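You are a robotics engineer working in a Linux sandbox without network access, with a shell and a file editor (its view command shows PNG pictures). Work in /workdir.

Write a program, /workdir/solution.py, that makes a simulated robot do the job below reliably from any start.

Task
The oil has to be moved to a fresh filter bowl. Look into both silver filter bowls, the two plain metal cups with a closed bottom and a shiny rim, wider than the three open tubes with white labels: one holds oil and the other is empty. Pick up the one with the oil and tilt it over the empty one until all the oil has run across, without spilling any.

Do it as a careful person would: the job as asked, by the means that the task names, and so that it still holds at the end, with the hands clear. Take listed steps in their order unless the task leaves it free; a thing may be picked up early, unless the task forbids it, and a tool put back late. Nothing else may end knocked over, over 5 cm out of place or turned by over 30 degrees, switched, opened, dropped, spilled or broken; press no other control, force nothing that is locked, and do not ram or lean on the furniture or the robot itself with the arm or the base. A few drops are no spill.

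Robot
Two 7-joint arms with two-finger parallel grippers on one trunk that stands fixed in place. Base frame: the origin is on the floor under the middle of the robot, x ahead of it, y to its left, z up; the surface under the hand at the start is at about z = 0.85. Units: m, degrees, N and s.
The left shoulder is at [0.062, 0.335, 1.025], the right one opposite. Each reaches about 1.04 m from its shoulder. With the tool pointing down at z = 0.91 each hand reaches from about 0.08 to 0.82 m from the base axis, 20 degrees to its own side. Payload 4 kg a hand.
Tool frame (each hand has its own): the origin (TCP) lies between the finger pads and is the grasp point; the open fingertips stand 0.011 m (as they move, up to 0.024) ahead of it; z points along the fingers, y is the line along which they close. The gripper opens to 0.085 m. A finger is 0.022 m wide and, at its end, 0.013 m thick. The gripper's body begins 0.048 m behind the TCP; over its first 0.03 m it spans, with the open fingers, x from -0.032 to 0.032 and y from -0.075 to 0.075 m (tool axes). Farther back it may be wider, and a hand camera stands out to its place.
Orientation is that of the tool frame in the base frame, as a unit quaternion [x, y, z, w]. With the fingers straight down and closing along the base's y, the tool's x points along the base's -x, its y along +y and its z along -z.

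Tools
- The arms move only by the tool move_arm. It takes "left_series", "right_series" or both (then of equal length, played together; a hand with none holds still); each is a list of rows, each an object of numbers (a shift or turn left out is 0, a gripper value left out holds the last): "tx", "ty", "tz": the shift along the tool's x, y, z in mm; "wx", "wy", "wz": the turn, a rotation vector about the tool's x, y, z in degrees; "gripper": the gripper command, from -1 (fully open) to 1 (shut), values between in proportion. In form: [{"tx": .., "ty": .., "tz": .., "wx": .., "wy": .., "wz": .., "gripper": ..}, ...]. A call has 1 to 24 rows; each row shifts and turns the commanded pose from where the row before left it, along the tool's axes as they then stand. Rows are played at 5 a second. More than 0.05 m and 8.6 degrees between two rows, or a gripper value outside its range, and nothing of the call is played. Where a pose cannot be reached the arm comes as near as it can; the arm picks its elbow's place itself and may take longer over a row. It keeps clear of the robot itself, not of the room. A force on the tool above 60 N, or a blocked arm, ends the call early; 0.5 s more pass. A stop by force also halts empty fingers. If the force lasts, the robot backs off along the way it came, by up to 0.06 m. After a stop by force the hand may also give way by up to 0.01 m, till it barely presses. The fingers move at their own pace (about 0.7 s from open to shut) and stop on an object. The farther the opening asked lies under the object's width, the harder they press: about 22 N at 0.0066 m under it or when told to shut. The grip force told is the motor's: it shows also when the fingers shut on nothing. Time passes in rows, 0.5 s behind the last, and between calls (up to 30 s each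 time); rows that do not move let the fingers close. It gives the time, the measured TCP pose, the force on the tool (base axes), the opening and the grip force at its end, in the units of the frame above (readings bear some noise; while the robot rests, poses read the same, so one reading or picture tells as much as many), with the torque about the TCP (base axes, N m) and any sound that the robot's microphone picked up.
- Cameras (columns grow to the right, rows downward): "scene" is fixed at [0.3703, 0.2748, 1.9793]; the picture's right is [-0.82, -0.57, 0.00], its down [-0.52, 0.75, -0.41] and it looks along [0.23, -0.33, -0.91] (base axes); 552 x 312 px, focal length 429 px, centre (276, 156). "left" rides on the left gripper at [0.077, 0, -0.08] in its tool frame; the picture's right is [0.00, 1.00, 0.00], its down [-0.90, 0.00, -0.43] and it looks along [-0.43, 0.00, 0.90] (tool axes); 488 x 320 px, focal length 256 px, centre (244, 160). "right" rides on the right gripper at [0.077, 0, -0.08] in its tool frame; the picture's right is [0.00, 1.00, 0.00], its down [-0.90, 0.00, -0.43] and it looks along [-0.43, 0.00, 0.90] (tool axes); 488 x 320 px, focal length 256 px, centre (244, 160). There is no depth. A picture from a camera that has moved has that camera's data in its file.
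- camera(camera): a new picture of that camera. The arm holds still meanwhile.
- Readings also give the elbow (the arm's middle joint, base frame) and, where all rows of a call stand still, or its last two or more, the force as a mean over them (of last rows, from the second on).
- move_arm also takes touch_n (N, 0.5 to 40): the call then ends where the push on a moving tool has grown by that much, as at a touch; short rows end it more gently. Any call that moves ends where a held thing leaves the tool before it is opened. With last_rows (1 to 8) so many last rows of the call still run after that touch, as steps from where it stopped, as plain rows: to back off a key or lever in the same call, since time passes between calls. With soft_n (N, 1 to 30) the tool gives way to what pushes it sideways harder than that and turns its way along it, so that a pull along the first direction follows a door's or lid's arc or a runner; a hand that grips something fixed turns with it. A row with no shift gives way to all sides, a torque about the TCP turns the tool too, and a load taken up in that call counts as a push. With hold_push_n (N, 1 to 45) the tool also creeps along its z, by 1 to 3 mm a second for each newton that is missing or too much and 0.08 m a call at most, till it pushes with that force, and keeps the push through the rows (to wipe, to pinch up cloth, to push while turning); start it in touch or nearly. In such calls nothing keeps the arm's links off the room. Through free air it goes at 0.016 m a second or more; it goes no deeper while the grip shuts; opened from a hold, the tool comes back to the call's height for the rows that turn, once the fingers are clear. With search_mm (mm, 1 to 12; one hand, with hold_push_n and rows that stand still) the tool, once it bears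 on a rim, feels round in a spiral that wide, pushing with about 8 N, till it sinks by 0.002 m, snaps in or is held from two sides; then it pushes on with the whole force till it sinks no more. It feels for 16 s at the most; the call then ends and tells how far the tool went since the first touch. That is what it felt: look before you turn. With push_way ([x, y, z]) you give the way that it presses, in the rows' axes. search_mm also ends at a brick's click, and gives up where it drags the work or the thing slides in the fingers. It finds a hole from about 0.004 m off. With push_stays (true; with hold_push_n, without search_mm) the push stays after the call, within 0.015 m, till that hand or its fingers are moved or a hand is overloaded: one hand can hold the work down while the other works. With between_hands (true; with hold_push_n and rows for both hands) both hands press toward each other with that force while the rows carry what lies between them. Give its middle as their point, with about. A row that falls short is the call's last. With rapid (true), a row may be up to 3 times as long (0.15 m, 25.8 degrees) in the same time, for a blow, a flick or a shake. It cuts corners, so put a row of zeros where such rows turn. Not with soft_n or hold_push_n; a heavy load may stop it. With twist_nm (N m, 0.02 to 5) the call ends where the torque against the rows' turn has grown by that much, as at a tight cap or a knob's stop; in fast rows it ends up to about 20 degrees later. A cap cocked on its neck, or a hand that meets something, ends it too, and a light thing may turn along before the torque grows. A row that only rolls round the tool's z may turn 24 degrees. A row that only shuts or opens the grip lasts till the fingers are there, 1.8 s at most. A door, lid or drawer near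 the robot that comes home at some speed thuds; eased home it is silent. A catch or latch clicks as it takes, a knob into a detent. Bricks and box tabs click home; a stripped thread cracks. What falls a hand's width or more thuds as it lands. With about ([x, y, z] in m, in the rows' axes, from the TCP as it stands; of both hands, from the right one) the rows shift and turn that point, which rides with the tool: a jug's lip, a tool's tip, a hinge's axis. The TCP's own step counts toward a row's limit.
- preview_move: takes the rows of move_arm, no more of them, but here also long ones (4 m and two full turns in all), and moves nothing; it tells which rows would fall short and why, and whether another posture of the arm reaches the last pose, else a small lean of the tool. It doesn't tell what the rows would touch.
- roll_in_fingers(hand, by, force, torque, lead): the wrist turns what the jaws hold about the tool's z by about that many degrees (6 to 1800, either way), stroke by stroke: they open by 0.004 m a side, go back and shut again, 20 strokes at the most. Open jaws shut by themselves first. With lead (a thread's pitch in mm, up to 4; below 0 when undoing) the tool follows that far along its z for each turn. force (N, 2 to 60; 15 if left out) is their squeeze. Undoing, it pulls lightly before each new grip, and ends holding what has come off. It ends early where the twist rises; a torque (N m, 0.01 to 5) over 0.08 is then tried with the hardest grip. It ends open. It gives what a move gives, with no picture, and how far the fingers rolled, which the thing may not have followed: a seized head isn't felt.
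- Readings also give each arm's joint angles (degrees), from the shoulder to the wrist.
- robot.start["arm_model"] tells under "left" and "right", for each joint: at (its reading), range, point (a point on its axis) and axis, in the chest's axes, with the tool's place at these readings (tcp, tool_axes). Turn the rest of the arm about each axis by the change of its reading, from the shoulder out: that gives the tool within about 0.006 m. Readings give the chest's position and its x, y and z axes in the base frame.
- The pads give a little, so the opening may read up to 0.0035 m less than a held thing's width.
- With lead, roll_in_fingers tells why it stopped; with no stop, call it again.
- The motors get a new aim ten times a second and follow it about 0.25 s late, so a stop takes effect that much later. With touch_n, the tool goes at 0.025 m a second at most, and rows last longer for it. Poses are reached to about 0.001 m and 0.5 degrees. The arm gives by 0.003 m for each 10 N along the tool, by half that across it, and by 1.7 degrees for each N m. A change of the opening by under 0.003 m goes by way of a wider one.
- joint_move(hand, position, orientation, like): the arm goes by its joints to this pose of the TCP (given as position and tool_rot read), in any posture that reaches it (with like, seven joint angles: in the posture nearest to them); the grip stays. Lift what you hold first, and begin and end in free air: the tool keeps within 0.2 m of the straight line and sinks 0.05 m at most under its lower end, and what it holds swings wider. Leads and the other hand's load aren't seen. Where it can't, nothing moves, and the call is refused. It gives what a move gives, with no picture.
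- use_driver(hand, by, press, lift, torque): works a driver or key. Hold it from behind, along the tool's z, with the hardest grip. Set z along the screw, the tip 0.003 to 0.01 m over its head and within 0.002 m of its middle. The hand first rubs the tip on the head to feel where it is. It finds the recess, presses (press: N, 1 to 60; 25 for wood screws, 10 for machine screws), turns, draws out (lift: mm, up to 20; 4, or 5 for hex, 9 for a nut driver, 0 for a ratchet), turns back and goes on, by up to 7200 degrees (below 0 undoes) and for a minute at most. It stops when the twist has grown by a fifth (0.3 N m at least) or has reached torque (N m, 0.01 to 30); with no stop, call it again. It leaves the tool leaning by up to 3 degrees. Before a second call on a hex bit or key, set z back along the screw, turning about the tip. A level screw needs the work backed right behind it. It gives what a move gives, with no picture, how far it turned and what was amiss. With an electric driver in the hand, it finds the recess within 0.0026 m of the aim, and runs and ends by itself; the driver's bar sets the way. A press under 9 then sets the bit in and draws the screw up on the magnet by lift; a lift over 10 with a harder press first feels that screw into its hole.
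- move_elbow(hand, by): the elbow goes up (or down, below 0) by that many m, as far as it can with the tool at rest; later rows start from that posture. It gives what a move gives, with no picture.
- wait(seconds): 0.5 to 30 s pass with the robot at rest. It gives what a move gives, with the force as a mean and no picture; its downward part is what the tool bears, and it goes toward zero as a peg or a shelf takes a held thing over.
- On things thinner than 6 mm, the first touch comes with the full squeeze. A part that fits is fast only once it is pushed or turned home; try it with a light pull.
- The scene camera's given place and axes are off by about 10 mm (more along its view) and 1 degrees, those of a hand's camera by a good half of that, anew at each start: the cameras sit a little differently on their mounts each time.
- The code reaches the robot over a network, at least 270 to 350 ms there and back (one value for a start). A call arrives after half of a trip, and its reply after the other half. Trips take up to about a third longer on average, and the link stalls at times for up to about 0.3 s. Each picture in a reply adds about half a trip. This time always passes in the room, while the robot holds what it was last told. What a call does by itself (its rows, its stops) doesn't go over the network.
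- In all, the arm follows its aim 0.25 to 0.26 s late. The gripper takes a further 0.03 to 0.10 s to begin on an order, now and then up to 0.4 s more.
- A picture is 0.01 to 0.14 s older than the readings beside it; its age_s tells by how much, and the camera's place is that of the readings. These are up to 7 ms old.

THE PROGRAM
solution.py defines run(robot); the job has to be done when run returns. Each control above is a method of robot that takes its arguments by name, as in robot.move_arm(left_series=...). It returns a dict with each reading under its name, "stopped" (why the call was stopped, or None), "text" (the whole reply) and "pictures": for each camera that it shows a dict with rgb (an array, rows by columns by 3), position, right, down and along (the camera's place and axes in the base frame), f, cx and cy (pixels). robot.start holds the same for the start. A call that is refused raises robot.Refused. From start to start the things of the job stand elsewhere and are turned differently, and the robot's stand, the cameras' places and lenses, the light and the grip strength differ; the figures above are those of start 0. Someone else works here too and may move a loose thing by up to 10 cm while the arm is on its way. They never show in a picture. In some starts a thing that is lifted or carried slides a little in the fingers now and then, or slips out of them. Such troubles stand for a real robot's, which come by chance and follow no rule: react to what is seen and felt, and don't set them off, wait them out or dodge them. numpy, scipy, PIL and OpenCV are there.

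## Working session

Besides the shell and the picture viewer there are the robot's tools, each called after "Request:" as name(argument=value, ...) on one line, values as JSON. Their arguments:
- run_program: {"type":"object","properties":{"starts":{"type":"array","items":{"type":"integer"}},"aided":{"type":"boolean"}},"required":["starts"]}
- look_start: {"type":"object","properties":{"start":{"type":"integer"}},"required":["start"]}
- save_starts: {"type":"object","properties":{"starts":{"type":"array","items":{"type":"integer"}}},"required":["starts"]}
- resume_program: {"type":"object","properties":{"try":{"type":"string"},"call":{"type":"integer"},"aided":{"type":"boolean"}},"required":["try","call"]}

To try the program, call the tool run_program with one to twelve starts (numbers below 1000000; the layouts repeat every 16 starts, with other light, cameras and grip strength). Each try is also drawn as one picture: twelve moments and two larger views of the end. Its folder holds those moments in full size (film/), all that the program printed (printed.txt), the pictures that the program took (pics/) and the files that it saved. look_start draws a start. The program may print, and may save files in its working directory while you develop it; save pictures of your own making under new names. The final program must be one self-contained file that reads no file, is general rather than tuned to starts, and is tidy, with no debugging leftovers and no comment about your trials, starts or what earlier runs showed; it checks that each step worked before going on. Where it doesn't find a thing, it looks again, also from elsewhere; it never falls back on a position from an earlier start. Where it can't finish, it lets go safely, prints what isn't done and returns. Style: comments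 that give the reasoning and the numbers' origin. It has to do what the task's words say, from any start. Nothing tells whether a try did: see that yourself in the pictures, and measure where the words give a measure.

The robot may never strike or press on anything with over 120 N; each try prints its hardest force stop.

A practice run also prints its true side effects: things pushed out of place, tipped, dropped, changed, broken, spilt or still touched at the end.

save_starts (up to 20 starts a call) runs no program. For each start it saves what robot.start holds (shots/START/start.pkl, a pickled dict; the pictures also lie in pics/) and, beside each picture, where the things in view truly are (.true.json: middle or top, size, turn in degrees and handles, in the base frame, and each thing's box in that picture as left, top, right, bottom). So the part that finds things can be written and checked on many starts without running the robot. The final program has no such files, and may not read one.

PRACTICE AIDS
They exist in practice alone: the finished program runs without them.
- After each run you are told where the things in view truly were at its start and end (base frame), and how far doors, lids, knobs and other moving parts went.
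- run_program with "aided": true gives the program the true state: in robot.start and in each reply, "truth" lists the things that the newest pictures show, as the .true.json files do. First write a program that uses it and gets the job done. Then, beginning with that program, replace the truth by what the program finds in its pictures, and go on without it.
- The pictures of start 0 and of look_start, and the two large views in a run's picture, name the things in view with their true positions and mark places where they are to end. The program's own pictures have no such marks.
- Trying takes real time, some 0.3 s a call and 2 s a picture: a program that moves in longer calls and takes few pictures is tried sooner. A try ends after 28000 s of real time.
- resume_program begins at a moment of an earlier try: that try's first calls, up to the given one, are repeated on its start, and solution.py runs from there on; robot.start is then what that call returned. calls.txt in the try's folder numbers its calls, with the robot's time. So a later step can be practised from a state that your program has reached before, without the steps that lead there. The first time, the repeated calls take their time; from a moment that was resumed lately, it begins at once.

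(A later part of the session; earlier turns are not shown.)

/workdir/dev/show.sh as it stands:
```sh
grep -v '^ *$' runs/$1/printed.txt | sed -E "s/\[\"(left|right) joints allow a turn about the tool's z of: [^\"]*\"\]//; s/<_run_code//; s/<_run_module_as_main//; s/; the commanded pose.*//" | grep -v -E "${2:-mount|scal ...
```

Request:
run_program(starts=[6,12,13,15,17,22,19,20,21,23,28,29], aided=true)

```text
start 6: the program ran to its end; ended at 174 s after 73 calls; force stops 0; side effects: none; picture: runs/010_start6/film.png
truly, at the start (base frame, m): filter bowl middle [0.924, 0.098, 0.91], turned 1.0 degrees; filter bowl middle [0.688, 0.006, 0.91], turned 104.0 degrees
truly, at the end (base frame, m): filter bowl middle [0.925, 0.1, 0.91], turned 1.0 degrees; filter bowl middle [0.688, 0.006, 0.91], turned 104.0 degrees; sponge middle [0.977, -0.07, 0.866]; metal sleeve middle [0.583, -0.548, 0.905], turned -133.0 degrees; scouring pad middle [0.453, -0.601, 0.855]; metal sleeve middle [0.605, -0.442, 0.905], turned -123.0 degrees; nut middle [1.098, -0.022, 0.868], turned -95.0 degrees
truly, parts that move: tare key slides from 0 (shut) to 2 (open) mm: -0 at the start, -0 to -0 on the way, -0 at the end; ultrasonic bath power button slides from 0 (shut) to 2 (open) mm: -0 at the start, -0 to -0 on the way, -0 at the end

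start 12: the program ran to its end; ended at 227 s after 102 calls; force stops 0; side effects: none; picture: runs/010_start12/film.png
truly, at the start (base frame, m): filter bowl middle [0.691, 0.122, 0.91], turned 135.0 degrees; filter bowl middle [0.431, -0.159, 0.91], turned 29.0 degrees
truly, at the end (base frame, m): filter bowl middle [0.692, 0.122, 0.91], turned 135.0 degrees; filter bowl middle [0.431, -0.159, 0.91], turned 29.0 degrees; metal sleeve middle [0.534, -0.442, 0.905], turned -123.0 degrees

start 13: the program ran to its end; ended at 161 s after 67 calls; force stops 0; side effects: none; picture: runs/010_start13/film.png
truly, at the start (base frame, m): filter bowl middle [0.702, 0.047, 0.91], turned 166.0 degrees; filter bowl middle [0.61, -0.122, 0.91], turned -104.0 degrees
truly, at the end (base frame, m): filter bowl middle [0.702, 0.047, 0.91], turned 156.0 degrees; filter bowl middle [0.61, -0.122, 0.91], turned -104.0 degrees; filter housing middle [0.792, -0.346, 0.995], turned -131.0 degrees; metal sleeve middle [0.605, -0.442, 0.905], turned -123.0 degrees
truly, parts that move: tare key slides from 0 (shut) to 2 (open) mm: -0 at the start, -0 to -0 on the way, -0 at the end

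start 15: the program ran to its end; ended at 272 s after 131 calls; force stops 0; side effects: bowl tipped; picture: runs/010_start15/film.png
truly, at the start (base frame, m): filter bowl middle [0.933, 0.193, 0.91], turned -151.0 degrees; filter bowl middle [0.501, -0.107, 0.91], turned -66.0 degrees
truly, at the end (base frame, m): filter bowl middle [0.421, 0.458, 0.036], turned 146.0 degrees; filter bowl middle [0.501, -0.107, 0.91], turned -66.0 degrees; metal sleeve middle [0.513, -0.548, 0.905], turned -133.0 degrees; metal sleeve middle [0.534, -0.442, 0.905], turned -123.0 degrees; scouring pad middle [0.382, -0.601, 0.855]; metal sleeve middle [0.612, -0.527, 0.905], turned -143.0 degrees; sander trigger middle [0.501, -0.774, 0.902], turned to -0.0 degrees (shut 0.0, open 6.0)
truly, parts that move: sander trigger turns from 0 (shut) to 6 (open) degrees: -0 at the start, -0 to -0 on the way, -0 at the end; tare key slides from 0 (shut) to 2 (open) mm: -0 at the start, -0 to -0 on the way, -0 at the end; ultrasonic bath power button slides from 0 (shut) to 2 (open) mm: -0 at the start, -0 to -0 on the way, -0 at the end; ultrasonic bath timer knob turns from 0 (shut) to 270 (open) degrees: 0 at the start, 0 to 0 on the way, 0 at the end

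start 17: the program ran to its end; ended at 161 s after 68 calls; force stops 0; side effects: none; picture: runs/010_start17/film.png
truly, at the start (base frame, m): filter bowl middle [0.753, 0.067, 0.91], turned -14.0 degrees; filter bowl middle [0.646, -0.103, 0.91], turned -90.0 degrees
truly, at the end (base frame, m): filter bowl middle [0.752, 0.066, 0.91], turned -15.0 degrees; filter bowl middle [0.646, -0.103, 0.91], turned -90.0 degrees; filter housing middle [0.757, -0.382, 0.995], turned -131.0 degrees
truly, parts that move: tare key slides from 0 (shut) to 2 (open) mm: -0 at the start, -0 to -0 on the way, -0 at the end

start 22: the program ran to its end; ended at 180 s after 77 calls; force stops 0; side effects: none; picture: runs/010_start22/film.png
truly, at the start (base frame, m): filter bowl middle [0.924, 0.098, 0.91], turned 1.0 degrees; filter bowl middle [0.688, 0.006, 0.91], turned 104.0 degrees
truly, at the end (base frame, m): filter bowl middle [0.923, 0.098, 0.91], turned 2.0 degrees; filter bowl middle [0.688, 0.006, 0.91], turned 104.0 degrees; sponge middle [0.977, -0.07, 0.866]; metal sleeve middle [0.583, -0.548, 0.905], turned -133.0 degrees; scouring pad middle [0.453, -0.601, 0.855]; metal sleeve middle [0.605, -0.442, 0.905], turned -123.0 degrees; nut middle [1.098, -0.022, 0.868], turned -95.0 degrees; nut middle [1.125, 0.005, 0.868], turned -135.0 degrees
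truly, parts that move: tare key slides from 0 (shut) to 2 (open) mm: -0 at the start, -0 to -0 on the way, -0 at the end; ultrasonic bath power button slides from 0 (shut) to 2 (open) mm: -0 at the start, -0 to -0 on the way, -0 at the end

start 19: the program ran to its end; ended at 296 s after 131 calls; force stops 0; side effects: none; picture: runs/010_start19/film.png
truly, at the start (base frame, m): filter bowl middle [0.808, -0.035, 0.91], turned 4.0 degrees; filter bowl middle [0.478, -0.223, 0.91], turned -175.0 degrees
truly, at the end (base frame, m): filter bowl middle [0.807, -0.037, 0.91], turned -20.0 degrees; filter bowl middle [0.478, -0.223, 0.91], turned -175.0 degrees; sponge middle [0.904, -0.098, 0.866]; nut middle [1.026, -0.05, 0.868], turned -95.0 degrees
truly, parts that move: tare key slides from 0 (shut) to 2 (open) mm: -0 at the start, -0 to -0 on the way, -0 at the end

start 20: the program ran to its end; ended at 192 s after 82 calls; force stops 0; side effects: none; picture: runs/010_start20/film.png
truly, at the start (base frame, m): filter bowl middle [0.629, -0.073, 0.91], turned 138.0 degrees; filter bowl middle [0.559, -0.365, 0.91], turned -64.0 degrees
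truly, at the end (base frame, m): filter bowl middle [0.63, -0.073, 0.91], turned 139.0 degrees; filter bowl middle [0.559, -0.365, 0.91], turned -64.0 degrees
truly, parts that move: tare key slides from 0 (shut) to 2 (open) mm: -0 at the start, -0 to -0 on the way, -0 at the end

start 21: the program ran to its end; ended at 173 s after 71 calls; force stops 0; side effects: none; picture: runs/010_start21/film.png
truly, at the start (base frame, m): filter bowl middle [0.924, 0.091, 0.91], turned -133.0 degrees; filter bowl middle [0.775, 0.0, 0.91], turned 26.0 degrees
truly, at the end (base frame, m): filter bowl middle [0.924, 0.09, 0.91], turned -139.0 degrees; filter bowl middle [0.775, 0.0, 0.91], turned 26.0 degrees; sponge middle [0.977, -0.029, 0.866]; metal sleeve middle [0.583, -0.548, 0.905], turned -133.0 degrees; scouring pad middle [0.453, -0.601, 0.855]; nut middle [1.098, 0.019, 0.868], turned -95.0 degrees; metal sleeve middle [0.605, -0.442, 0.905], turned -123.0 degrees; nut middle [1.125, 0.046, 0.868], turned -135.0 degrees; steel parts dish middle [1.118, 0.028, 0.871], turned -135.0 degrees; nut middle [1.126, 0.019, 0.868], turned -115.0 degrees
truly, parts that move: tare key slides from 0 (shut) to 2 (open) mm: -0 at the start, -0 to -0 on the way, -0 at the end; ultrasonic bath power button slides from 0 (shut) to 2 (open) mm: -0 at the start, -0 to -0 on the way, -0 at the end

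start 23: the program ran to its end; ended at 205 s after 93 calls; force stops 0; side effects: none; picture: runs/010_start23/film.png
truly, at the start (base frame, m): filter bowl middle [0.856, 0.229, 0.91], turned -134.0 degrees; filter bowl middle [0.786, -0.084, 0.91], turned -11.0 degrees
truly, at the end (base frame, m): filter bowl middle [0.856, 0.23, 0.91], turned -162.0 degrees; filter bowl middle [0.786, -0.084, 0.91], turned -11.0 degrees; filter housing middle [0.757, -0.382, 0.995], turned -131.0 degrees; sponge middle [0.933, -0.056, 0.866]
truly, parts that move: tare key slides from 0 (shut) to 2 (open) mm: -0 at the start, -0 to -0 on the way, -0 at the end

start 28: the program ran to its end; ended at 172 s after 76 calls; force stops 0; side effects: none; picture: runs/010_start28/film.png
truly, at the start (base frame, m): filter bowl middle [0.691, 0.122, 0.91], turned 135.0 degrees; filter bowl middle [0.431, -0.159, 0.91], turned 29.0 degrees
truly, at the end (base frame, m): filter bowl middle [0.691, 0.12, 0.91], turned 135.0 degrees; filter bowl middle [0.431, -0.159, 0.91], turned 29.0 degrees; metal sleeve middle [0.534, -0.442, 0.905], turned -123.0 degrees

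start 29: the program ran to its end; ended at 166 s after 68 calls; force stops 0; side effects: none; picture: runs/010_start29/film.png
truly, at the start (base frame, m): filter bowl middle [0.702, 0.048, 0.91], turned 166.0 degrees; filter bowl middle [0.61, -0.122, 0.91], turned -104.0 degrees
truly, at the end (base frame, m): filter bowl middle [0.702, 0.046, 0.91], turned 165.0 degrees; filter bowl middle [0.61, -0.122, 0.91], turned -104.0 degrees; filter housing middle [0.792, -0.346, 0.995], turned -131.0 degrees; metal sleeve middle [0.605, -0.442, 0.905], turned -123.0 degrees
truly, parts that move: tare key slides from 0 (shut) to 2 (open) mm: -0 at the start, -0 to -0 on the way, -0 at the end
```

```bash
cd /workdir; for d in runs/010_*; do echo "$d: $(grep -E '^(looking|putting|poured|done|not done|Traceback)' $d/printed.txt | cut -c1-90 | tr '\n' '|')"; done; bash dev/show.sh 010_start15 | head -150
```

```text
runs/010_start12: looking again: the bowl has slid too far in the fingers|poured 1.8 N of oil|done: the oil is in the fresh bowl, and the emptied bowl is back on the bench|
runs/010_start13: poured 1.9 N of oil|done: the oil is in the fresh bowl, and the emptied bowl is back on the bench|
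runs/010_start15: poured 1.7 N of oil|looking again: the left arm stopped: stopped in row 14 (left hand): the held thing left th|looking again: 1 of the two bowls found|not done: the oil is not known to be in the fresh bowl (1 of the two bowls found)|
runs/010_start17: poured 1.8 N of oil|done: the oil is in the fresh bowl, and the emptied bowl is back on the bench|
runs/010_start19: looking again: the bowl to be filled is not under the lip|poured 1.8 N of oil|done: the oil is in the fresh bowl, and the emptied bowl is back on the bench|
runs/010_start20: poured 1.8 N of oil|done: the oil is in the fresh bowl, and the emptied bowl is back on the bench|
runs/010_start21: poured 2.0 N of oil|done: the oil is in the fresh bowl, and the emptied bowl is back on the bench|
runs/010_start22: poured 1.8 N of oil|done: the oil is in the fresh bowl, and the emptied bowl is back on the bench|
runs/010_start23: looking again: the bowl is not in the fingers|poured 1.8 N of oil|done: the oil is in the fresh bowl, and the emptied bowl is back on the bench|
runs/010_start28: poured 1.8 N of oil|done: the oil is in the fresh bowl, and the emptied bowl is back on the bench|
runs/010_start29: poured 1.9 N of oil|done: the oil is in the fresh bowl, and the emptied bowl is back on the bench|
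runs/010_start6: poured 1.9 N of oil|done: the oil is in the fresh bowl, and the emptied bowl is back on the bench|
[1] 8.2 park left [0.3745, 0.5525, 1.2603] q[-34, -13, 2, 89, 0, 70, 0] F[1.0, -0.1, -0.8] w0.0853   
[2] 17.2 park right [0.3742, -0.5518, 1.2602] q[10, -17, 28, 90, 18, 72, -16] F[-0.2, -0.2, -0.9] w0.0852   
[3] cam scene leads<look_into_both<survey truth [([0.933, 0.193, 0.91], 0), ([0.501, -0.107, 0.91], 0)]
[4] 23.1 hover<look_into<look_into_both left [0.7345, 0.2295, 1.21] q[-8, 23, -27, 67, 18, 48, -10] F[0.1, -0.5, -1.3] w0.0853   
[5] 24.9 raise_elbow<hover<look_into left [0.7346, 0.2302, 1.2099] q[3, 21, -8, 67, 4, 47, -2] F[-0.1, 0.9, 0.1] w0.0853   ['left hand out of reach, approached as far as the arm can: row 1']
[6] cam left look<look_into<look_into_both truth [([0.933, 0.193, 0.91], 0), ([0.501, -0.107, 0.91], 0)]
     rim err [-4.2  0.6  0. ] 0.47 slack 0.006
[7] 28.4 look_into<look_into_both<survey left [0.8594, 0.2043, 1.06] q[6, 42, -6, 59, 6, 34, -3] F[-0.5, 0.0, 0.8] w0.0853   
[8] cam left look<look_into<look_into_both truth [([0.933, 0.193, 0.91], 0), ([0.501, -0.107, 0.91], 0)]
     rim err [-0.4 -1.   0. ] 0.53 slack 0.006
     oil 0.44
[9] 33.1 hover<look_into<look_into_both right [0.3294, -0.1928, 1.2098] q[37, -33, 4, 114, 7, 54, -6] F[-0.2, 0.4, 0.4] w0.0852   
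[10] cam right look<look_into<look_into_both truth [([0.933, 0.193, 0.91], 0), ([0.501, -0.107, 0.91], 0)]
     rim err [-2.4 -1.7  0. ] 0.44 slack 0.006
[11] 36.4 look_into<look_into_both<survey right [0.437, -0.1413, 1.0569] q[38, -9, 10, 131, 6, 14, -4] F[0.0, -0.5, 0.3] w0.0852   
[12] cam right look<look_into<look_into_both truth [([0.933, 0.193, 0.91], 0), ([0.501, -0.107, 0.91], 0)]
     rim err [-0.3 -0.3  0. ] 0.52 slack 0.006
     oil 0.0
[13] 41.4 hover<pick_up right [0.3303, -0.1962, 1.2137] q[37, -33, 4, 113, 7, 55, -7] F[0.2, -0.6, 0.4] w0.0852   
[14] 42.9 pick_up left [0.8633, 0.2029, 1.0602] q[6, 43, -6, 57, 6, 35, -2] F[0.2, -0.9, -0.7] w0.0853   
[15] cam right look<watch_target<check_target truth [([0.933, 0.193, 0.91], 0), ([0.501, -0.107, 0.91], 0)]
     rim err [-2.7 -1.5  0. ] 0.43 slack 0.006
[16] cam left look<pick_up truth [([0.933, 0.193, 0.91], 0), ([0.501, -0.107, 0.91], 0)]
     rim err [-0.7 -1.2  0. ] 0.52 slack 0.006
[17] 48.3 pick_up left [0.8547, 0.2045, 1.0092] q[12, 47, 5, 95, 2, -42, -5] F[0.5, -0.5, 0.4] w0.0853   
[18] cam left look<pick_up truth [([0.933, 0.193, 0.91], 0), ([0.501, -0.107, 0.91], 0)]
     rim err [-1.9 -0.2  0. ] 0.66 slack 0.008
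[19] 53.7 pick_up left [0.9294, 0.1927, 0.9096] q[12, 64, 5, 77, 1, -41, -6] F[0.2, 0.8, 0.5] w0.0853   
[20] 55.6 shut<pick_up left [0.9297, 0.1929, 0.9101] q[12, 64, 5, 77, 1, -41, -6] F[0.0, -0.2, -0.5] w0.0721 [-0.13, 0.16, 0.04]  
[21] cam left look<measure_grip<check_grip truth [([0.933, 0.192, 0.91], 0), ([0.501, -0.107, 0.91], 0)]
     grip [ 3.7  0.7 59.6] 9.6 0.57
[22] 58.9 pick_up left [0.9283, 0.192, 0.9545] q[12, 59, 5, 78, 2, -37, -6] F[-0.7, 0.5, -4.6] w0.0721   
[23] cam left look<measure_grip<check_grip truth [([0.932, 0.192, 0.954], 0), ([0.501, -0.107, 0.91], 0)]
     grip [ 3.9  0.7 59.7] 9.8 0.57
[24] cam right look<watch_target<check_target truth [([0.932, 0.192, 0.954], 0), ([0.501, -0.107, 0.91], 0)]
     rim err [-2.7 -1.4  0. ] 0.45 slack 0.006
[25] 64.3 carry<carry_stage<bring_to_target left [0.8462, 0.1367, 0.9544] q[9, 54, 0, 94, 16, -48, -8] F[0.4, 0.6, -3.8] w0.0721   
[26] cam left look<measure_grip<check_grip truth [([0.85, 0.135, 0.954], 0), ([0.501, -0.107, 0.91], 0)]
     grip [ 4.3  0.7 59.6] 10.0 0.59
[27] cam right look<watch_target<check_target truth [([0.85, 0.135, 0.954], 0), ([0.501, -0.107, 0.91], 0)]
     rim err [-2.7 -1.5  0. ] 0.45 slack 0.006
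[28] 69.4 carry<carry_stage<bring_to_target left [0.7647, 0.0798, 0.9554] q[9, 50, -2, 105, 25, -56, -8] F[-0.7, -0.1, -3.6] w0.0721   
[29] cam left look<measure_grip<check_grip truth [([0.768, 0.078, 0.955], 0), ([0.501, -0.107, 0.91], 0)]
     grip [ 4.2  0.4 59.6] 10.0 0.58
[30] cam right look<watch_target<check_target truth [([0.768, 0.078, 0.955], 0), ([0.501, -0.107, 0.91], 0)]
     rim err [-2.7 -1.5  0. ] 0.43 slack 0.006
[31] 74.5 carry<carry_stage<bring_to_target left [0.6834, 0.024, 0.9547] q[9, 49, -6, 113, 34, -62, -7] F[0.0, 0.3, -3.5] w0.0721   
[32] cam left look<measure_grip<check_grip truth [([0.687, 0.021, 0.955], 1), ([0.501, -0.107, 0.91], 0)]
     grip [ 4.6  0.8 59.5] 9.9 0.58
[33] cam right look<watch_target<check_target truth [([0.687, 0.021, 0.955], 1), ([0.501, -0.107, 0.91], 0)]
     rim err [-2.8 -1.5  0. ] 0.44 slack 0.006
[34] 78.8 carry<carry_stage<bring_to_target left [0.6562, 0.0044, 0.9558] q[10, 48, -6, 115, 36, -63, -6] F[-0.3, 0.2, -4.0] w0.0721   
[35] cam left look<measure_grip<check_grip truth [([0.659, 0.002, 0.953], 0), ([0.501, -0.107, 0.91], 0)]
     grip [ 3.2  0.1 57. ] 10.2 0.63
[36] cam right look<watch_target<check_target truth [([0.659, 0.002, 0.953], 0), ([0.501, -0.107, 0.91], 0)]
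     rim err [-2.2 -1.4  0. ] 0.41 slack 0.006
[37] 82.9 carry<carry_stage<bring_to_target left [0.6291, -0.0147, 0.9583] q[11, 47, -6, 117, 38, -64, -7] F[0.2, 0.3, -5.0] w0.0721   
[38] cam left look<measure_grip<check_grip truth [([0.631, -0.017, 0.955], 0), ([0.501, -0.107, 0.91], 0)]
     grip [ 3.2 -0.1 56.7] 10.2 0.62
[39] cam right look<watch_target<check_target truth [([0.631, -0.017, 0.955], 0), ([0.501, -0.107, 0.91], 0)]
     rim err [-1.8 -1.4  0. ] 0.37 slack 0.006
[40] 86.9 carry<carry_stage<bring_to_target left [0.6004, -0.0331, 0.9572] q[12, 46, -7, 119, 41, -65, -6] F[0.2, -0.4, -4.9] w0.0721   
[41] cam left look<measure_grip<check_grip truth [([0.602, -0.035, 0.955], 0), ([0.501, -0.107, 0.91], 0)]
     grip [ 3.1  0.1 57. ] 10.1 0.63
[42] cam right look<watch_target<check_target truth [([0.602, -0.035, 0.954], 0), ([0.501, -0.107, 0.91], 0)]
     rim err [-2.  -1.2  0. ] 0.38 slack 0.006
[43] 93.8 tilt_to<pour left [0.5592, -0.0634, 1.0298] q[31, 35, 3, 127, 21, -67, 38] F[0.7, 0.0, -3.4] w0.0721   
[44] 96.2 load<pour left [0.5595, -0.0632, 1.0296] q[31, 35, 3, 127, 21, -67, 38] F[-0.4, 0.8, -4.2] w0.0721 [-0.02, 0.11, -4.0]  
[45] cam left look<measure_grip<check_grip truth [([0.563, -0.065, 1.028], 45), ([0.501, -0.107, 0.91], 0)]
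     grip [ 3.  -0.7 57.7] 10.1 0.62
     rim err [-0.5 -1.   0. ] 0.72 slack 0.012
[46] 100.3 tilt_to<pour left [0.559, -0.0622, 1.0303] q[34, 36, 6, 128, 18, -71, 47] F[0.4, -0.3, -4.6] w0.0721   
[47] cam left look<measure_grip<check_grip truth [([0.563, -0.063, 1.029], 55), ([0.501, -0.107, 0.91], 0)]
     grip [ 3.3 -0.4 57.6] 10.1 0.58
     rim err [-0.3 -1.   0. ] 0.68 slack 0.012
[48] 105.5 tilt_to<pour left [0.5608, -0.0618, 1.0331] q[37, 37, 10, 128, 17, -74, 56] F[0.6, 0.0, -4.3] w0.0721   
[49] cam left look<measure_grip<check_grip truth [([0.565, -0.063, 1.032], 66), ([0.501, -0.107, 0.91], 0)]
     grip [ 3.1 -0.9 57.8] 10.1 0.51
     rim err [-0.5 -0.8  0. ] 0.66 slack 0.012
[50] 111.0 tilt_to<pour left [0.5579, -0.0658, 1.0335] q[41, 39, 12, 129, 14, -78, 67] F[-0.5, -0.5, -3.3] w0.0721   
[51] cam left look<measure_grip<check_grip truth [([0.562, -0.067, 1.032], 77), ([0.501, -0.107, 0.91], 0)]
     grip [ 3.  -1.3 57.9] 10.0 0.47
[52] 116.2 tilt_to<pour left [0.5518, -0.0678, 1.0314] q[44, 41, 15, 130, 13, -82, 76] F[-0.3, -0.3, -2.7] w0.0721   
[53] cam left look<measure_grip<check_grip truth [([0.556, -0.069, 1.031], 87), ([0.501, -0.107, 0.91], 0)]
     grip [ 3.1 -1.  58.5] 10.1 0.48
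[54] 121.6 tilt_to<pour left [0.544, -0.0725, 1.0439] q[48, 42, 19, 131, 10, -86, 88] F[0.4, 0.2, -2.6] w0.0721   
[55] cam left look<measure_grip<check_grip truth [([0.548, -0.073, 1.044], 102), ([0.501, -0.107, 0.91], 0)]
     grip [ 3.  -1.1 58.6] 9.9 0.44
[56] 126.3 tilt_to<pour left [0.5271, -0.0867, 1.0622] q[55, 43, 26, 132, 9, -91, 106] F[0.5, 0.0, -2.3] w0.0721   
[57] 132.1 load<pour left [0.5271, -0.0867, 1.0623] q[55, 43, 26, 132, 10, -91, 106] F[0.2, -0.5, -2.8] w0.0721 [-0.12, 0.09, -2.33]  
poured 1.7 N of oil
[58] cam left look<measure_grip<pour truth [([0.531, -0.088, 1.064], 125), ([0.501, -0.107, 0.91], 0)]
     grip [ 2.5 -0.4 58.9] 9.8 0.51
[59] 138.7 tilt_to<tilt_back<pour left [0.5601, -0.0609, 1.0288] q[32, 35, 4, 128, 21, -67, 37] F[-0.2, -0.3, -2.3] w0.0721   
[60] 142.3 tilt_to<tilt_back<pour left [0.6023, -0.0329, 0.9555] q[12, 47, -7, 118, 41, -66, -6] F[0.2, 0.6, -2.0] w0.0717   
[61] cam left look<measure_grip<put_down truth [([0.604, -0.035, 0.953], 1), ([0.501, -0.107, 0.91], 0)]
     grip [ 2.6 -0.1 56.9] 10.7 0.64
[62] 146.3 carry<carry_stage<put_down left [0.7119, 0.0427, 0.9581] q[9, 49, -5, 110, 31, -60, -8] F[-0.2, 0.2, 0.6] w0.072   
[63] cam left look<measure_grip<put_down truth [([0.715, 0.04, 0.91], 0), ([0.501, -0.107, 0.91], 0)]
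     grip [ 3.6 -0.2 12.2] 9.0 0.63
[64] 151.3 carry<carry_stage<put_down left [0.8179, 0.1157, 1.0024] q[9, 48, -1, 98, 20, -48, -10] F[-0.4, 0.6, 0.3] w0.0003  stopped in row 14 (left hand): the held thing left the tool
looking again: the left arm stopped: stopped in row 14 (left hand): the held thing left the tool
[65] 153.1 open<let_go<recover left [0.8179, 0.1156, 1.0029] q[9, 47, -1, 98, 20, -48, -10] F[-0.9, 0.8, -0.3] w0.0849 [-0.11, 0.18, -0.06]  ["left joints allow a turn about the tool's z of: [340.0, -350.0]", 'heard: thud, thud']
[66] 156.4 back_off<let_go<recover left [0.7495, 0.1477, 1.0594] q[16, 34, 2, 113, 3, -47, -3] F[-0.1, 1.4, 0.5] w0.0849   ["left joints allow a turn about the tool's z of: [350.0, -350.0]", 'heard: thud']
[67] 157.8 hover<look_into<look_into_both right [0.3319, -0.1946, 1.2103] q[37, -33, 4, 114, 7, 54, -7] F[-1.0, -0.2, 0.3] w0.0852   
[68] cam right look<look_into<look_into_both truth [([0.421, 0.458, 0.036], 89), ([0.501, -0.107, 0.91], 0)]
     rim err [-1.8 -1.8  0. ] 0.44 slack 0.006
[69] 161.0 look_into<look_into_both<survey right [0.436, -0.1408, 1.0608] q[38, -10, 10, 130, 6, 14, -5] F[0.6, -0.2, -0.4] w0.0852   
[70] cam right look<look_into<look_into_both truth [([0.421, 0.458, 0.036], 89), ([0.501, -0.107, 0.91], 0)]
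     rim err [-0.2 -0.4  0. ] 0.53 slack 0.006
     oil 0.28
[71] 165.2 hover<look_into<look_into_both left [0.6381, 0.1652, 1.2099] q[10, 10, -7, 83, 2, 43, -1] F[-1.6, -0.1, 0.9] w0.0849   
[72] cam left look<look_into<look_into_both truth [([0.421, 0.458, 0.036], 89), ([0.501, -0.107, 0.91], 0)]
[73] cam scene leads<look_into_both<survey truth [([0.421, 0.458, 0.036], 89), ([0.501, -0.107, 0.91], 0)]
[74] 171.3 hover<look_into<look_into_both right [0.713, -0.0735, 1.2084] q[32, 24, 18, 63, -14, 50, 8] F[-0.2, -0.5, -0.2] w0.0852   
[75] 172.5 raise_elbow<hover<look_into right [0.7126, -0.0736, 1.2082] q[32, 24, 18, 63, -14, 49, 8] F[-0.1, -0.1, 0.5] w0.0852   ['right hand out of reach, approached as far as the arm can: row 1']
[76] cam right look<look_into<look_into_both truth [([0.421, 0.458, 0.036], 89), ([0.501, -0.107, 0.91], 0)]
[77] 177.2 hover<look_into<look_into_both right [0.4463, -0.452, 1.2081] q[28, -23, 27, 108, 27, 50, -25] F[-0.5, -0.2, -0.4] w0.0852   
[78] 178.7 raise_elbow<hover<look_into right [0.4467, -0.4517, 1.2079] q[14, -20, 20, 108, 18, 47, -16] F[0.4, -0.6, -0.3] w0.0852   ['right hand out of reach, approached as far as the arm can: row 1']
[79] cam right look<look_into<look_into_both truth [([0.421, 0.458, 0.036], 89), ([0.501, -0.107, 0.91], 0)]
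[80] 181.7 hover<leads<look_into_both right [0.3576, -0.2757, 1.2103] q[24, -33, 4, 114, 11, 55, -12] F[0.6, 0.7, -0.1] w0.0852   
[81] cam right look<leads<look_into_both truth [([0.421, 0.458, 0.036], 89), ([0.501, -0.107, 0.91], 0)]
     rim err [-2.5 -1.7  0. ] 0.54 slack 0.006
[82] 185.3 hover<leads<look_into_both right [0.5626, -0.2373, 1.209] q[30, -4, 19, 96, 1, 42, 1] F[0.3, 0.7, -0.1] w0.0852   
[83] 186.5 raise_elbow<hover<leads right [0.5622, -0.2373, 1.2096] q[30, -4, 19, 97, 1, 42, 0] F[-0.3, 0.7, 0.7] w0.0852   ['right hand out of reach, approached as far as the arm can: row 1']
[84] cam right look<leads<look_into_both truth [([0.421, 0.458, 0.036], 89), ([0.501, -0.107, 0.91], 0)]
[85] 189.2 hover<leads<look_into_both left [0.7139, 0.1923, 1.2116] q[9, 19, -5, 69, 2, 47, -1] F[-0.1, -0.1, 1.1] w0.0849   
[86] cam left look<leads<look_into_both truth [([0.421, 0.458, 0.036], 89), ([0.501, -0.107, 0.91], 0)]
[87] 193.3 hover<look_into<look_into_both right [0.8305, -0.0865, 1.2074] q[21, 44, 15, 28, -14, 64, 4] F[0.9, 0.2, -0.2] w0.0852   
[88] cam right look<look_into<look_into_both truth [([0.421, 0.458, 0.036], 89), ([0.501, -0.107, 0.91], 0)]
[89] 195.9 hover<look_into<look_into_both right [0.7357, -0.1627, 1.2103] q[23, 23, 17, 64, -13, 49, 8] F[0.0, 0.6, -0.4] w0.0852   
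[90] 197.1 raise_elbow<hover<look_into right [0.7355, -0.1626, 1.2108] q[24, 23, 17, 64, -13, 49, 8] F[-0.7, -0.4, -0.6] w0.0852   ['right hand out of reach, approached as far as the arm can: row 1']
[91] cam right look<look_into<look_into_both truth [([0.421, 0.458, 0.036], 89), ([0.501, -0.107, 0.91], 0)]
[92] 200.9 hover<leads<look_into_both left [0.4212, 0.2122, 1.2088] q[8, -21, -5, 109, -8, 47, 10] F[-0.7, 0.5, -0.6] w0.0849   
[93] cam left look<leads<look_into_both truth [([0.421, 0.458, 0.036], 89), ([0.501, -0.107, 0.91], 0)]
     rim err [-1.4  2.7  0. ] 0.57 slack 0.006
[94] 204.7 hover<look_into<look_into_both left [0.6127, 0.1043, 1.2088] q[10, 9, -15, 83, 5, 43, -3] F[-0.7, -0.1, 0.2] w0.0849   
[95] cam left look<look_into<look_into_both truth [([0.421, 0.458, 0.036], 89), ([0.501, -0.107, 0.91], 0)]
[96] 208.5 hover<leads<look_into_both left [0.4178, 0.4452, 1.2107] q[-7, -22, 7, 110, 6, 48, -5] F[-0.4, 0.3, 0.0] w0.0849   
[97] cam left look<leads<look_into_both truth [([0.421, 0.458, 0.036], 89), ([0.501, -0.107, 0.91], 0)]
[98] 213.5 hover<leads<look_into_both right [0.3374, -0.503, 1.2122] q[19, -34, 17, 113, 36, 62, -38] F[-0.1, 0.3, 0.3] w0.0852   
[99] 215.7 raise_elbow<hover<leads right [0.3377, -0.5031, 1.212] q[-14, -30, 7, 112, 13, 53, -13] F[-0.3, 0.1, 0.1] w0.0852   ['right hand out of reach, approached as far as the arm can: row 1']
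[100] cam right look<leads<look_into_both truth [([0.421, 0.458, 0.036], 89), ([0.501, -0.107, 0.91], 0)]
looking again: 1 of the two bowls found
[101] 219.7 hover<look_into<look_into_both right [0.3307, -0.1947, 1.2097] q[21, -32, 0, 113, -6, 55, 8] F[0.7, -0.3, 0.2] w0.0852   
[102] cam right look<look_into<look_into_both truth [([0.421, 0.458, 0.036], 89), ([0.501, -0.107, 0.91], 0)]
     rim err [-2.5 -1.1  0. ] 0.49 slack 0.006
[103] 222.8 look_into<look_into_both<survey right [0.4381, -0.1402, 1.0592] q[23, -9, -2, 130, -9, 14, 10] F[-0.3, -0.2, 0.7] w0.0852   
[104] cam right look<look_into<look_into_both truth [([0.421, 0.458, 0.036], 89), ([0.501, -0.107, 0.91], 0)]
     rim err [-0.2 -0.5  0. ] 0.53 slack 0.006
```

View /workdir/runs/010_start15/film.png

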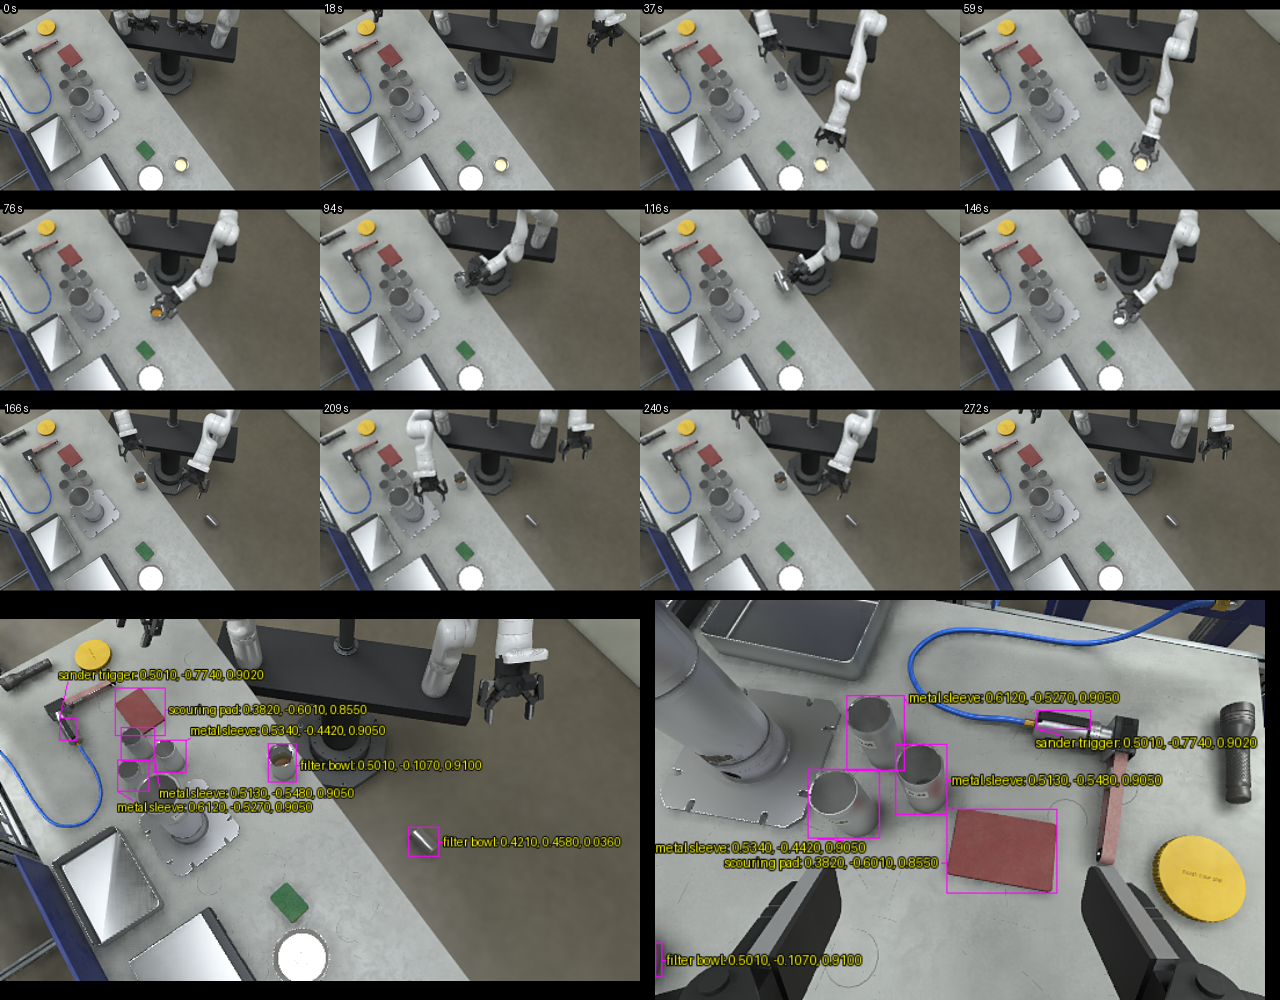

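```bash
cd /workdir; bash dev/show.sh 010_start23 'mount|scale|rim other|rim err|cam right' | sed -n 14,50p | cut -c1-200; echo ==========; bash dev/show.sh 010_start12 'mount|scale|rim other|rim err|cam right' | sed -n 14,75p | cut -c1-200
```

```text
[14] 43.0 pick_up left [0.7848, 0.2399, 1.0609] q[-3, 32, -16, 79, 20, 26, -15] F[-0.7, -1.0, 0.1] w0.0851   
[16] cam left look<pick_up truth [([0.856, 0.229, 0.91], 0), ([0.786, -0.084, 0.91], 0)]
[17] 46.7 raise_elbow<pick_up left [0.7848, 0.2391, 1.0608] q[-2, 32, -16, 79, 20, 26, -15] F[-0.1, -0.4, 0.4] w0.0851   ['left hand out of reach, approached as far as the arm can: row 1']
[18] 49.5 pick_up left [0.7774, 0.2409, 1.0094] q[15, 41, 12, 112, 4, -53, -10] F[-1.0, 0.3, -0.1] w0.0851   
[19] cam left look<pick_up truth [([0.856, 0.229, 0.91], 0), ([0.786, -0.084, 0.91], 0)]
[20] 54.9 pick_up left [0.8517, 0.231, 0.9095] q[14, 58, 10, 97, 1, -54, -9] F[0.0, 0.0, 0.2] w0.0851   
[21] 56.8 shut<pick_up left [0.8514, 0.2307, 0.9098] q[14, 58, 10, 97, 1, -54, -9] F[-0.2, 0.1, -0.3] w0.0705 [-0.16, -0.49, 0.24]  
[22] cam left look<measure_grip<check_grip truth [([0.856, 0.23, 0.91], 0), ([0.786, -0.084, 0.91], 0)]
     grip [ 3.6 -0.1 60.6] 9.0 0.6
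[23] 59.8 pick_up left [0.8531, 0.231, 0.9549] q[13, 53, 10, 97, 3, -49, -10] F[0.3, 0.1, -4.2] w0.0715   
[24] cam left look<measure_grip<check_grip truth [([0.857, 0.231, 0.929], 0), ([0.786, -0.084, 0.91], 0)]
     grip [ 3.4  0.2 34.7] 9.8 0.65
[26] 65.2 carry<carry_stage<bring_to_target left [0.8338, 0.134, 0.9849] q[22, 50, 10, 97, -5, -46, -5] F[0.2, 2.4, 4.9] w0.0049   
looking again: the bowl is not in the fingers
[27] 67.4 open<let_go<recover left [0.8335, 0.1338, 0.9852] q[22, 49, 10, 97, -4, -46, -5] F[-0.3, 0.2, 1.1] w0.0852 [-0.02, 0.07, 0.42]  
[28] 70.6 back_off<let_go<recover left [0.7587, 0.1503, 1.0542] q[19, 35, 7, 111, 4, -47, -7] F[0.0, 0.7, -0.4] w0.0852   
[29] 72.0 hover<look_into<look_into_both right [0.6078, -0.1467, 1.2079] q[28, 6, 11, 87, -4, 42, 4] F[-0.2, -0.3, -0.1] w0.0854   
[31] 75.1 look_into<look_into_both<survey right [0.7207, -0.1071, 1.0615] q[23, 26, 7, 86, -10, 23, 9] F[0.0, 0.4, -0.4] w0.0854   
     oil 0.0
[33] 79.4 hover<look_into<look_into_both left [0.6549, 0.1803, 1.2112] q[2, 12, -15, 80, 5, 44, -3] F[0.5, -1.0, 0.0] w0.0852   
[34] 80.6 raise_elbow<hover<look_into left [0.655, 0.1803, 1.2105] q[2, 12, -15, 80, 5, 44, -3] F[-0.2, 0.6, 0.3] w0.0852   ['left hand out of reach, approached as far as the arm can: row 1']
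[35] cam left look<look_into<look_into_both truth [([0.857, 0.096, 0.91], 0), ([0.786, -0.084, 0.91], 0)]
[36] 83.8 look_into<look_into_both<survey left [0.7843, 0.1189, 1.0595] q[10, 35, -11, 73, 13, 28, -9] F[-1.0, 0.5, 0.3] w0.0852   
[37] cam left look<look_into<look_into_both truth [([0.857, 0.096, 0.91], 0), ([0.786, -0.084, 0.91], 0)]
     oil 0.38
[38] 88.2 hover<pick_up right [0.607, -0.1456, 1.2098] q[27, 6, 10, 87, -3, 42, 3] F[-0.5, -0.7, -0.3] w0.0854   
[39] 89.7 pick_up left [0.7884, 0.1163, 1.0598] q[10, 35, -11, 72, 13, 28, -9] F[1.3, 0.3, 0.0] w0.0852   
[41] cam left look<pick_up truth [([0.857, 0.096, 0.91], 0), ([0.786, -0.084, 0.91], 0)]
[42] 94.3 pick_up left [0.7803, 0.1199, 1.0119] q[24, 42, 12, 107, 5, -49, -10] F[0.0, 0.2, 0.3] w0.0852   
[43] cam left look<pick_up truth [([0.857, 0.096, 0.91], 0), ([0.786, -0.084, 0.91], 0)]
[44] 99.6 pick_up left [0.8529, 0.0957, 0.91] q[22, 60, 10, 90, 1, -50, -10] F[-0.7, -0.2, -0.5] w0.0852   
[45] 101.3 shut<pick_up left [0.8541, 0.0959, 0.91] q[22, 60, 10, 90, 1, -50, -10] F[-0.1, 0.6, -0.5] w0.0716 [-0.05, -0.15, -0.02]  
[46] cam left look<measure_grip<check_grip truth [([0.857, 0.095, 0.91], 0), ([0.786, -0.084, 0.91], 0)]
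     grip [ 2.8 -0.3 60.4] 9.8 0.58
[47] 104.4 pick_up left [0.8539, 0.0952, 0.9536] q[23, 55, 10, 91, 2, -46, -10] F[-0.5, 0.4, -3.4] w0.071   
[48] cam left look<measure_grip<check_grip truth [([0.856, 0.095, 0.952], 1), ([0.786, -0.084, 0.91], 0)]
     grip [ 2.2 -0.3 59. ] 10.3 0.58
==========
[14] 43.3 pick_up left [0.625, 0.1441, 1.06] q[3, 15, -18, 105, 16, 16, -14] F[-0.7, -0.6, 0.3] w0.0853   
[16] cam left look<pick_up truth [([0.691, 0.122, 0.91], 0), ([0.431, -0.159, 0.91], 0)]
[17] 47.5 raise_elbow<pick_up left [0.625, 0.1441, 1.06] q[3, 15, -18, 105, 16, 16, -14] F[-0.2, 1.0, 0.0] w0.0853   ['left hand out of reach, approached as far as the arm can: row 1']
[18] 50.6 pick_up left [0.6176, 0.1477, 1.0094] q[29, 34, 15, 138, 4, -72, -9] F[0.0, -0.7, 0.5] w0.0853   
[19] cam left look<pick_up truth [([0.691, 0.122, 0.91], 0), ([0.431, -0.159, 0.91], 0)]
[20] 56.3 pick_up left [0.6873, 0.1223, 0.909] q[27, 54, 13, 124, 1, -77, -11] F[-0.6, -0.1, -0.5] w0.0853   
[21] 58.3 shut<pick_up left [0.6873, 0.1228, 0.9093] q[27, 54, 13, 124, 1, -77, -11] F[-0.5, -0.2, 0.0] w0.0705 [-0.03, 0.28, -0.01]  
[22] cam left look<measure_grip<check_grip truth [([0.691, 0.122, 0.91], 0), ([0.431, -0.159, 0.91], 0)]
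     grip [ 3.4  0.5 61.9] 10.3 0.64
[23] 62.1 pick_up left [0.6869, 0.1236, 0.9526] q[28, 46, 14, 125, 2, -70, -10] F[-0.4, 0.4, -4.0] w0.072   
[24] cam left look<measure_grip<check_grip truth [([0.696, 0.12, 0.916], 0), ([0.431, -0.159, 0.91], 0)]
     grip [ 9.5 -0.  24.9] 10.7 0.71
looking again: the bowl has slid too far in the fingers
[25] cam left look<measure_grip<put_down truth [([0.696, 0.12, 0.916], 0), ([0.431, -0.159, 0.91], 0)]
     grip [ 9.5  0.  24.9] 10.6 0.7
[26] 66.0 lower<put_down<recover left [0.6875, 0.1231, 0.9465] q[27, 47, 13, 124, 2, -71, -10] F[0.7, 0.3, -3.3] w0.072  stopped in row 6 (left hand): the force on the tool changed by as much as was a
[27] cam left look<measure_grip<lower truth [([0.697, 0.12, 0.91], 0), ([0.431, -0.159, 0.91], 0)]
     grip [ 9.3  0.5 24.8] 10.7 0.7
[28] 68.4 open<let_go<put_down left [0.6875, 0.123, 0.9468] q[27, 47, 13, 124, 2, -71, -10] F[0.2, -0.3, 0.1] w0.0853 [-0.01, -0.16, -0.43]  
[29] 72.3 back_off<let_go<put_down left [0.6158, 0.1475, 1.0595] q[28, 24, 14, 136, 4, -60, -7] F[0.3, -0.4, -0.3] w0.0853   
[30] 73.8 hover<look_into<look_into_both right [0.3331, -0.2048, 1.2102] q[36, -33, 4, 114, 8, 55, -8] F[0.6, 0.3, 0.0] w0.0855   
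[32] 77.2 look_into<look_into_both<survey right [0.3672, -0.1901, 1.0591] q[33, -24, 6, 138, 10, 20, -9] F[0.4, 0.3, 0.1] w0.0855   
     oil 0.0
[34] 82.8 hover<look_into<look_into_both left [0.5177, 0.1817, 1.2099] q[-28, -8, -37, 98, -16, 44, 16] F[-0.8, -0.9, -0.2] w0.0853   
[35] 84.0 raise_elbow<hover<look_into left [0.5172, 0.1822, 1.2103] q[-28, -8, -37, 98, -16, 44, 16] F[-0.3, -0.6, -0.6] w0.0853   ['left hand out of reach, approached as far as the arm can: row 1']
[36] cam left look<look_into<look_into_both truth [([0.696, 0.12, 0.91], 0), ([0.431, -0.159, 0.91], 0)]
[37] 87.3 look_into<look_into_both<survey left [0.6299, 0.1401, 1.0593] q[-5, 18, -30, 103, 30, 19, -26] F[0.7, 0.2, 0.3] w0.0853   
[38] cam left look<look_into<look_into_both truth [([0.696, 0.12, 0.91], 0), ([0.431, -0.159, 0.91], 0)]
     oil 0.45
[39] 91.7 hover<pick_up right [0.3334, -0.2063, 1.2102] q[35, -33, 4, 114, 8, 55, -7] F[-0.3, -1.0, -0.2] w0.0855   
[40] 93.2 pick_up left [0.6309, 0.1416, 1.0596] q[-5, 17, -29, 104, 31, 18, -27] F[0.7, -0.6, 0.5] w0.0853   
[42] cam left look<pick_up truth [([0.696, 0.12, 0.91], 0), ([0.431, -0.159, 0.91], 0)]
[43] 96.3 raise_elbow<pick_up left [0.6309, 0.1416, 1.0596] q[-5, 17, -29, 104, 31, 18, -27] F[-0.7, -0.2, -0.7] w0.0853   ['left hand out of reach, approached as far as the arm can: row 1']
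[44] 99.8 pick_up left [0.6233, 0.1443, 1.0104] q[34, 35, 22, 137, 5, -70, -14] F[0.3, -0.6, -0.1] w0.0853   
[45] cam left look<pick_up truth [([0.696, 0.12, 0.91], 0), ([0.431, -0.159, 0.91], 0)]
[46] 105.1 pick_up left [0.694, 0.1202, 0.9101] q[32, 55, 19, 123, 1, -76, -16] F[0.9, 0.2, -0.4] w0.0853   
[47] 107.1 shut<pick_up left [0.6938, 0.1204, 0.9104] q[32, 55, 19, 123, 1, -76, -16] F[0.6, -0.4, 0.0] w0.0705 [0.03, 0.2, 0.08]  
[48] cam left look<measure_grip<check_grip truth [([0.697, 0.119, 0.91], 0), ([0.431, -0.159, 0.91], 0)]
     grip [ 2.6 -0.1 60.6] 10.1 0.62
[49] 110.5 pick_up left [0.6935, 0.1201, 0.9542] q[33, 47, 21, 124, 4, -70, -16] F[-0.4, 0.6, -2.9] w0.0705   
[50] cam left look<measure_grip<check_grip truth [([0.696, 0.119, 0.954], 1), ([0.431, -0.159, 0.91], 0)]
     grip [ 2.5  0.  61. ] 10.2 0.64
[52] 115.6 carry<carry_stage<bring_to_target left [0.6334, 0.0576, 0.9564] q[37, 46, 18, 130, 5, -75, -13] F[0.2, -0.7, -4.4] w0.0705   
[53] 117.2 raise_elbow<carry_stage<bring_to_target left [0.6337, 0.0577, 0.9562] q[29, 45, 8, 129, 4, -74, -6] F[-0.1, 0.5, -4.6] w0.0705   ['left hand out of reach, approached as far as the arm can: 
[54] cam left look<measure_grip<check_grip truth [([0.636, 0.057, 0.956], 1), ([0.431, -0.159, 0.91], 0)]
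     grip [ 2.1  0.5 60.8] 10.2 0.62
[56] 122.1 carry<carry_stage<bring_to_target left [0.5735, -0.0044, 0.954] q[34, 45, 5, 133, 5, -78, -4] F[0.8, -0.7, -3.5] w0.0705   
[57] cam left look<measure_grip<check_grip truth [([0.577, -0.005, 0.954], 0), ([0.431, -0.159, 0.91], 0)]
     grip [ 2.8  0.9 61. ] 10.2 0.64
[59] 126.4 carry<carry_stage<bring_to_target left [0.5438, -0.0344, 0.9551] q[37, 45, 3, 134, 5, -80, -2] F[0.2, 0.2, -4.4] w0.0705   
[60] cam left look<measure_grip<check_grip truth [([0.547, -0.036, 0.954], 1), ([0.431, -0.159, 0.91], 0)]
     grip [ 2.6  0.6 60.5] 10.2 0.66
[62] 130.6 carry<carry_stage<bring_to_target left [0.5148, -0.066, 0.9542] q[39, 45, 1, 135, 5, -79, -1] F[0.8, 0.4, -3.5] w0.0705   
[63] cam left look<measure_grip<check_grip truth [([0.517, -0.067, 0.954], 1), ([0.431, -0.159, 0.91], 0)]
     grip [ 2.3  0.4 60.5] 10.1 0.65
[65] 137.6 tilt_to<pour left [0.4797, -0.1016, 1.0297] q[66, 34, 14, 134, -17, -68, 42] F[-0.7, -0.4, -4.4] w0.0705   
[66] 140.0 load<pour left [0.4796, -0.1016, 1.0288] q[66, 34, 14, 134, -17, -69, 42] F[0.4, -0.2, -3.8] w0.0705 [-0.04, -0.08, -4.08]  
[67] cam left look<measure_grip<check_grip truth [([0.482, -0.103, 1.028], 46), ([0.431, -0.159, 0.91], 0)]
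     grip [ 2.7 -0.6 60.6] 10.2 0.62
[68] 144.3 tilt_to<pour left [0.4813, -0.1023, 1.0291] q[69, 36, 17, 134, -20, -70, 50] F[0.8, 0.2, -4.0] w0.0705   
[69] cam left look<measure_grip<check_grip truth [([0.484, -0.104, 1.029], 56), ([0.431, -0.159, 0.91], 0)]
     grip [ 2.4 -1.2 60.9] 10.2 0.59
```

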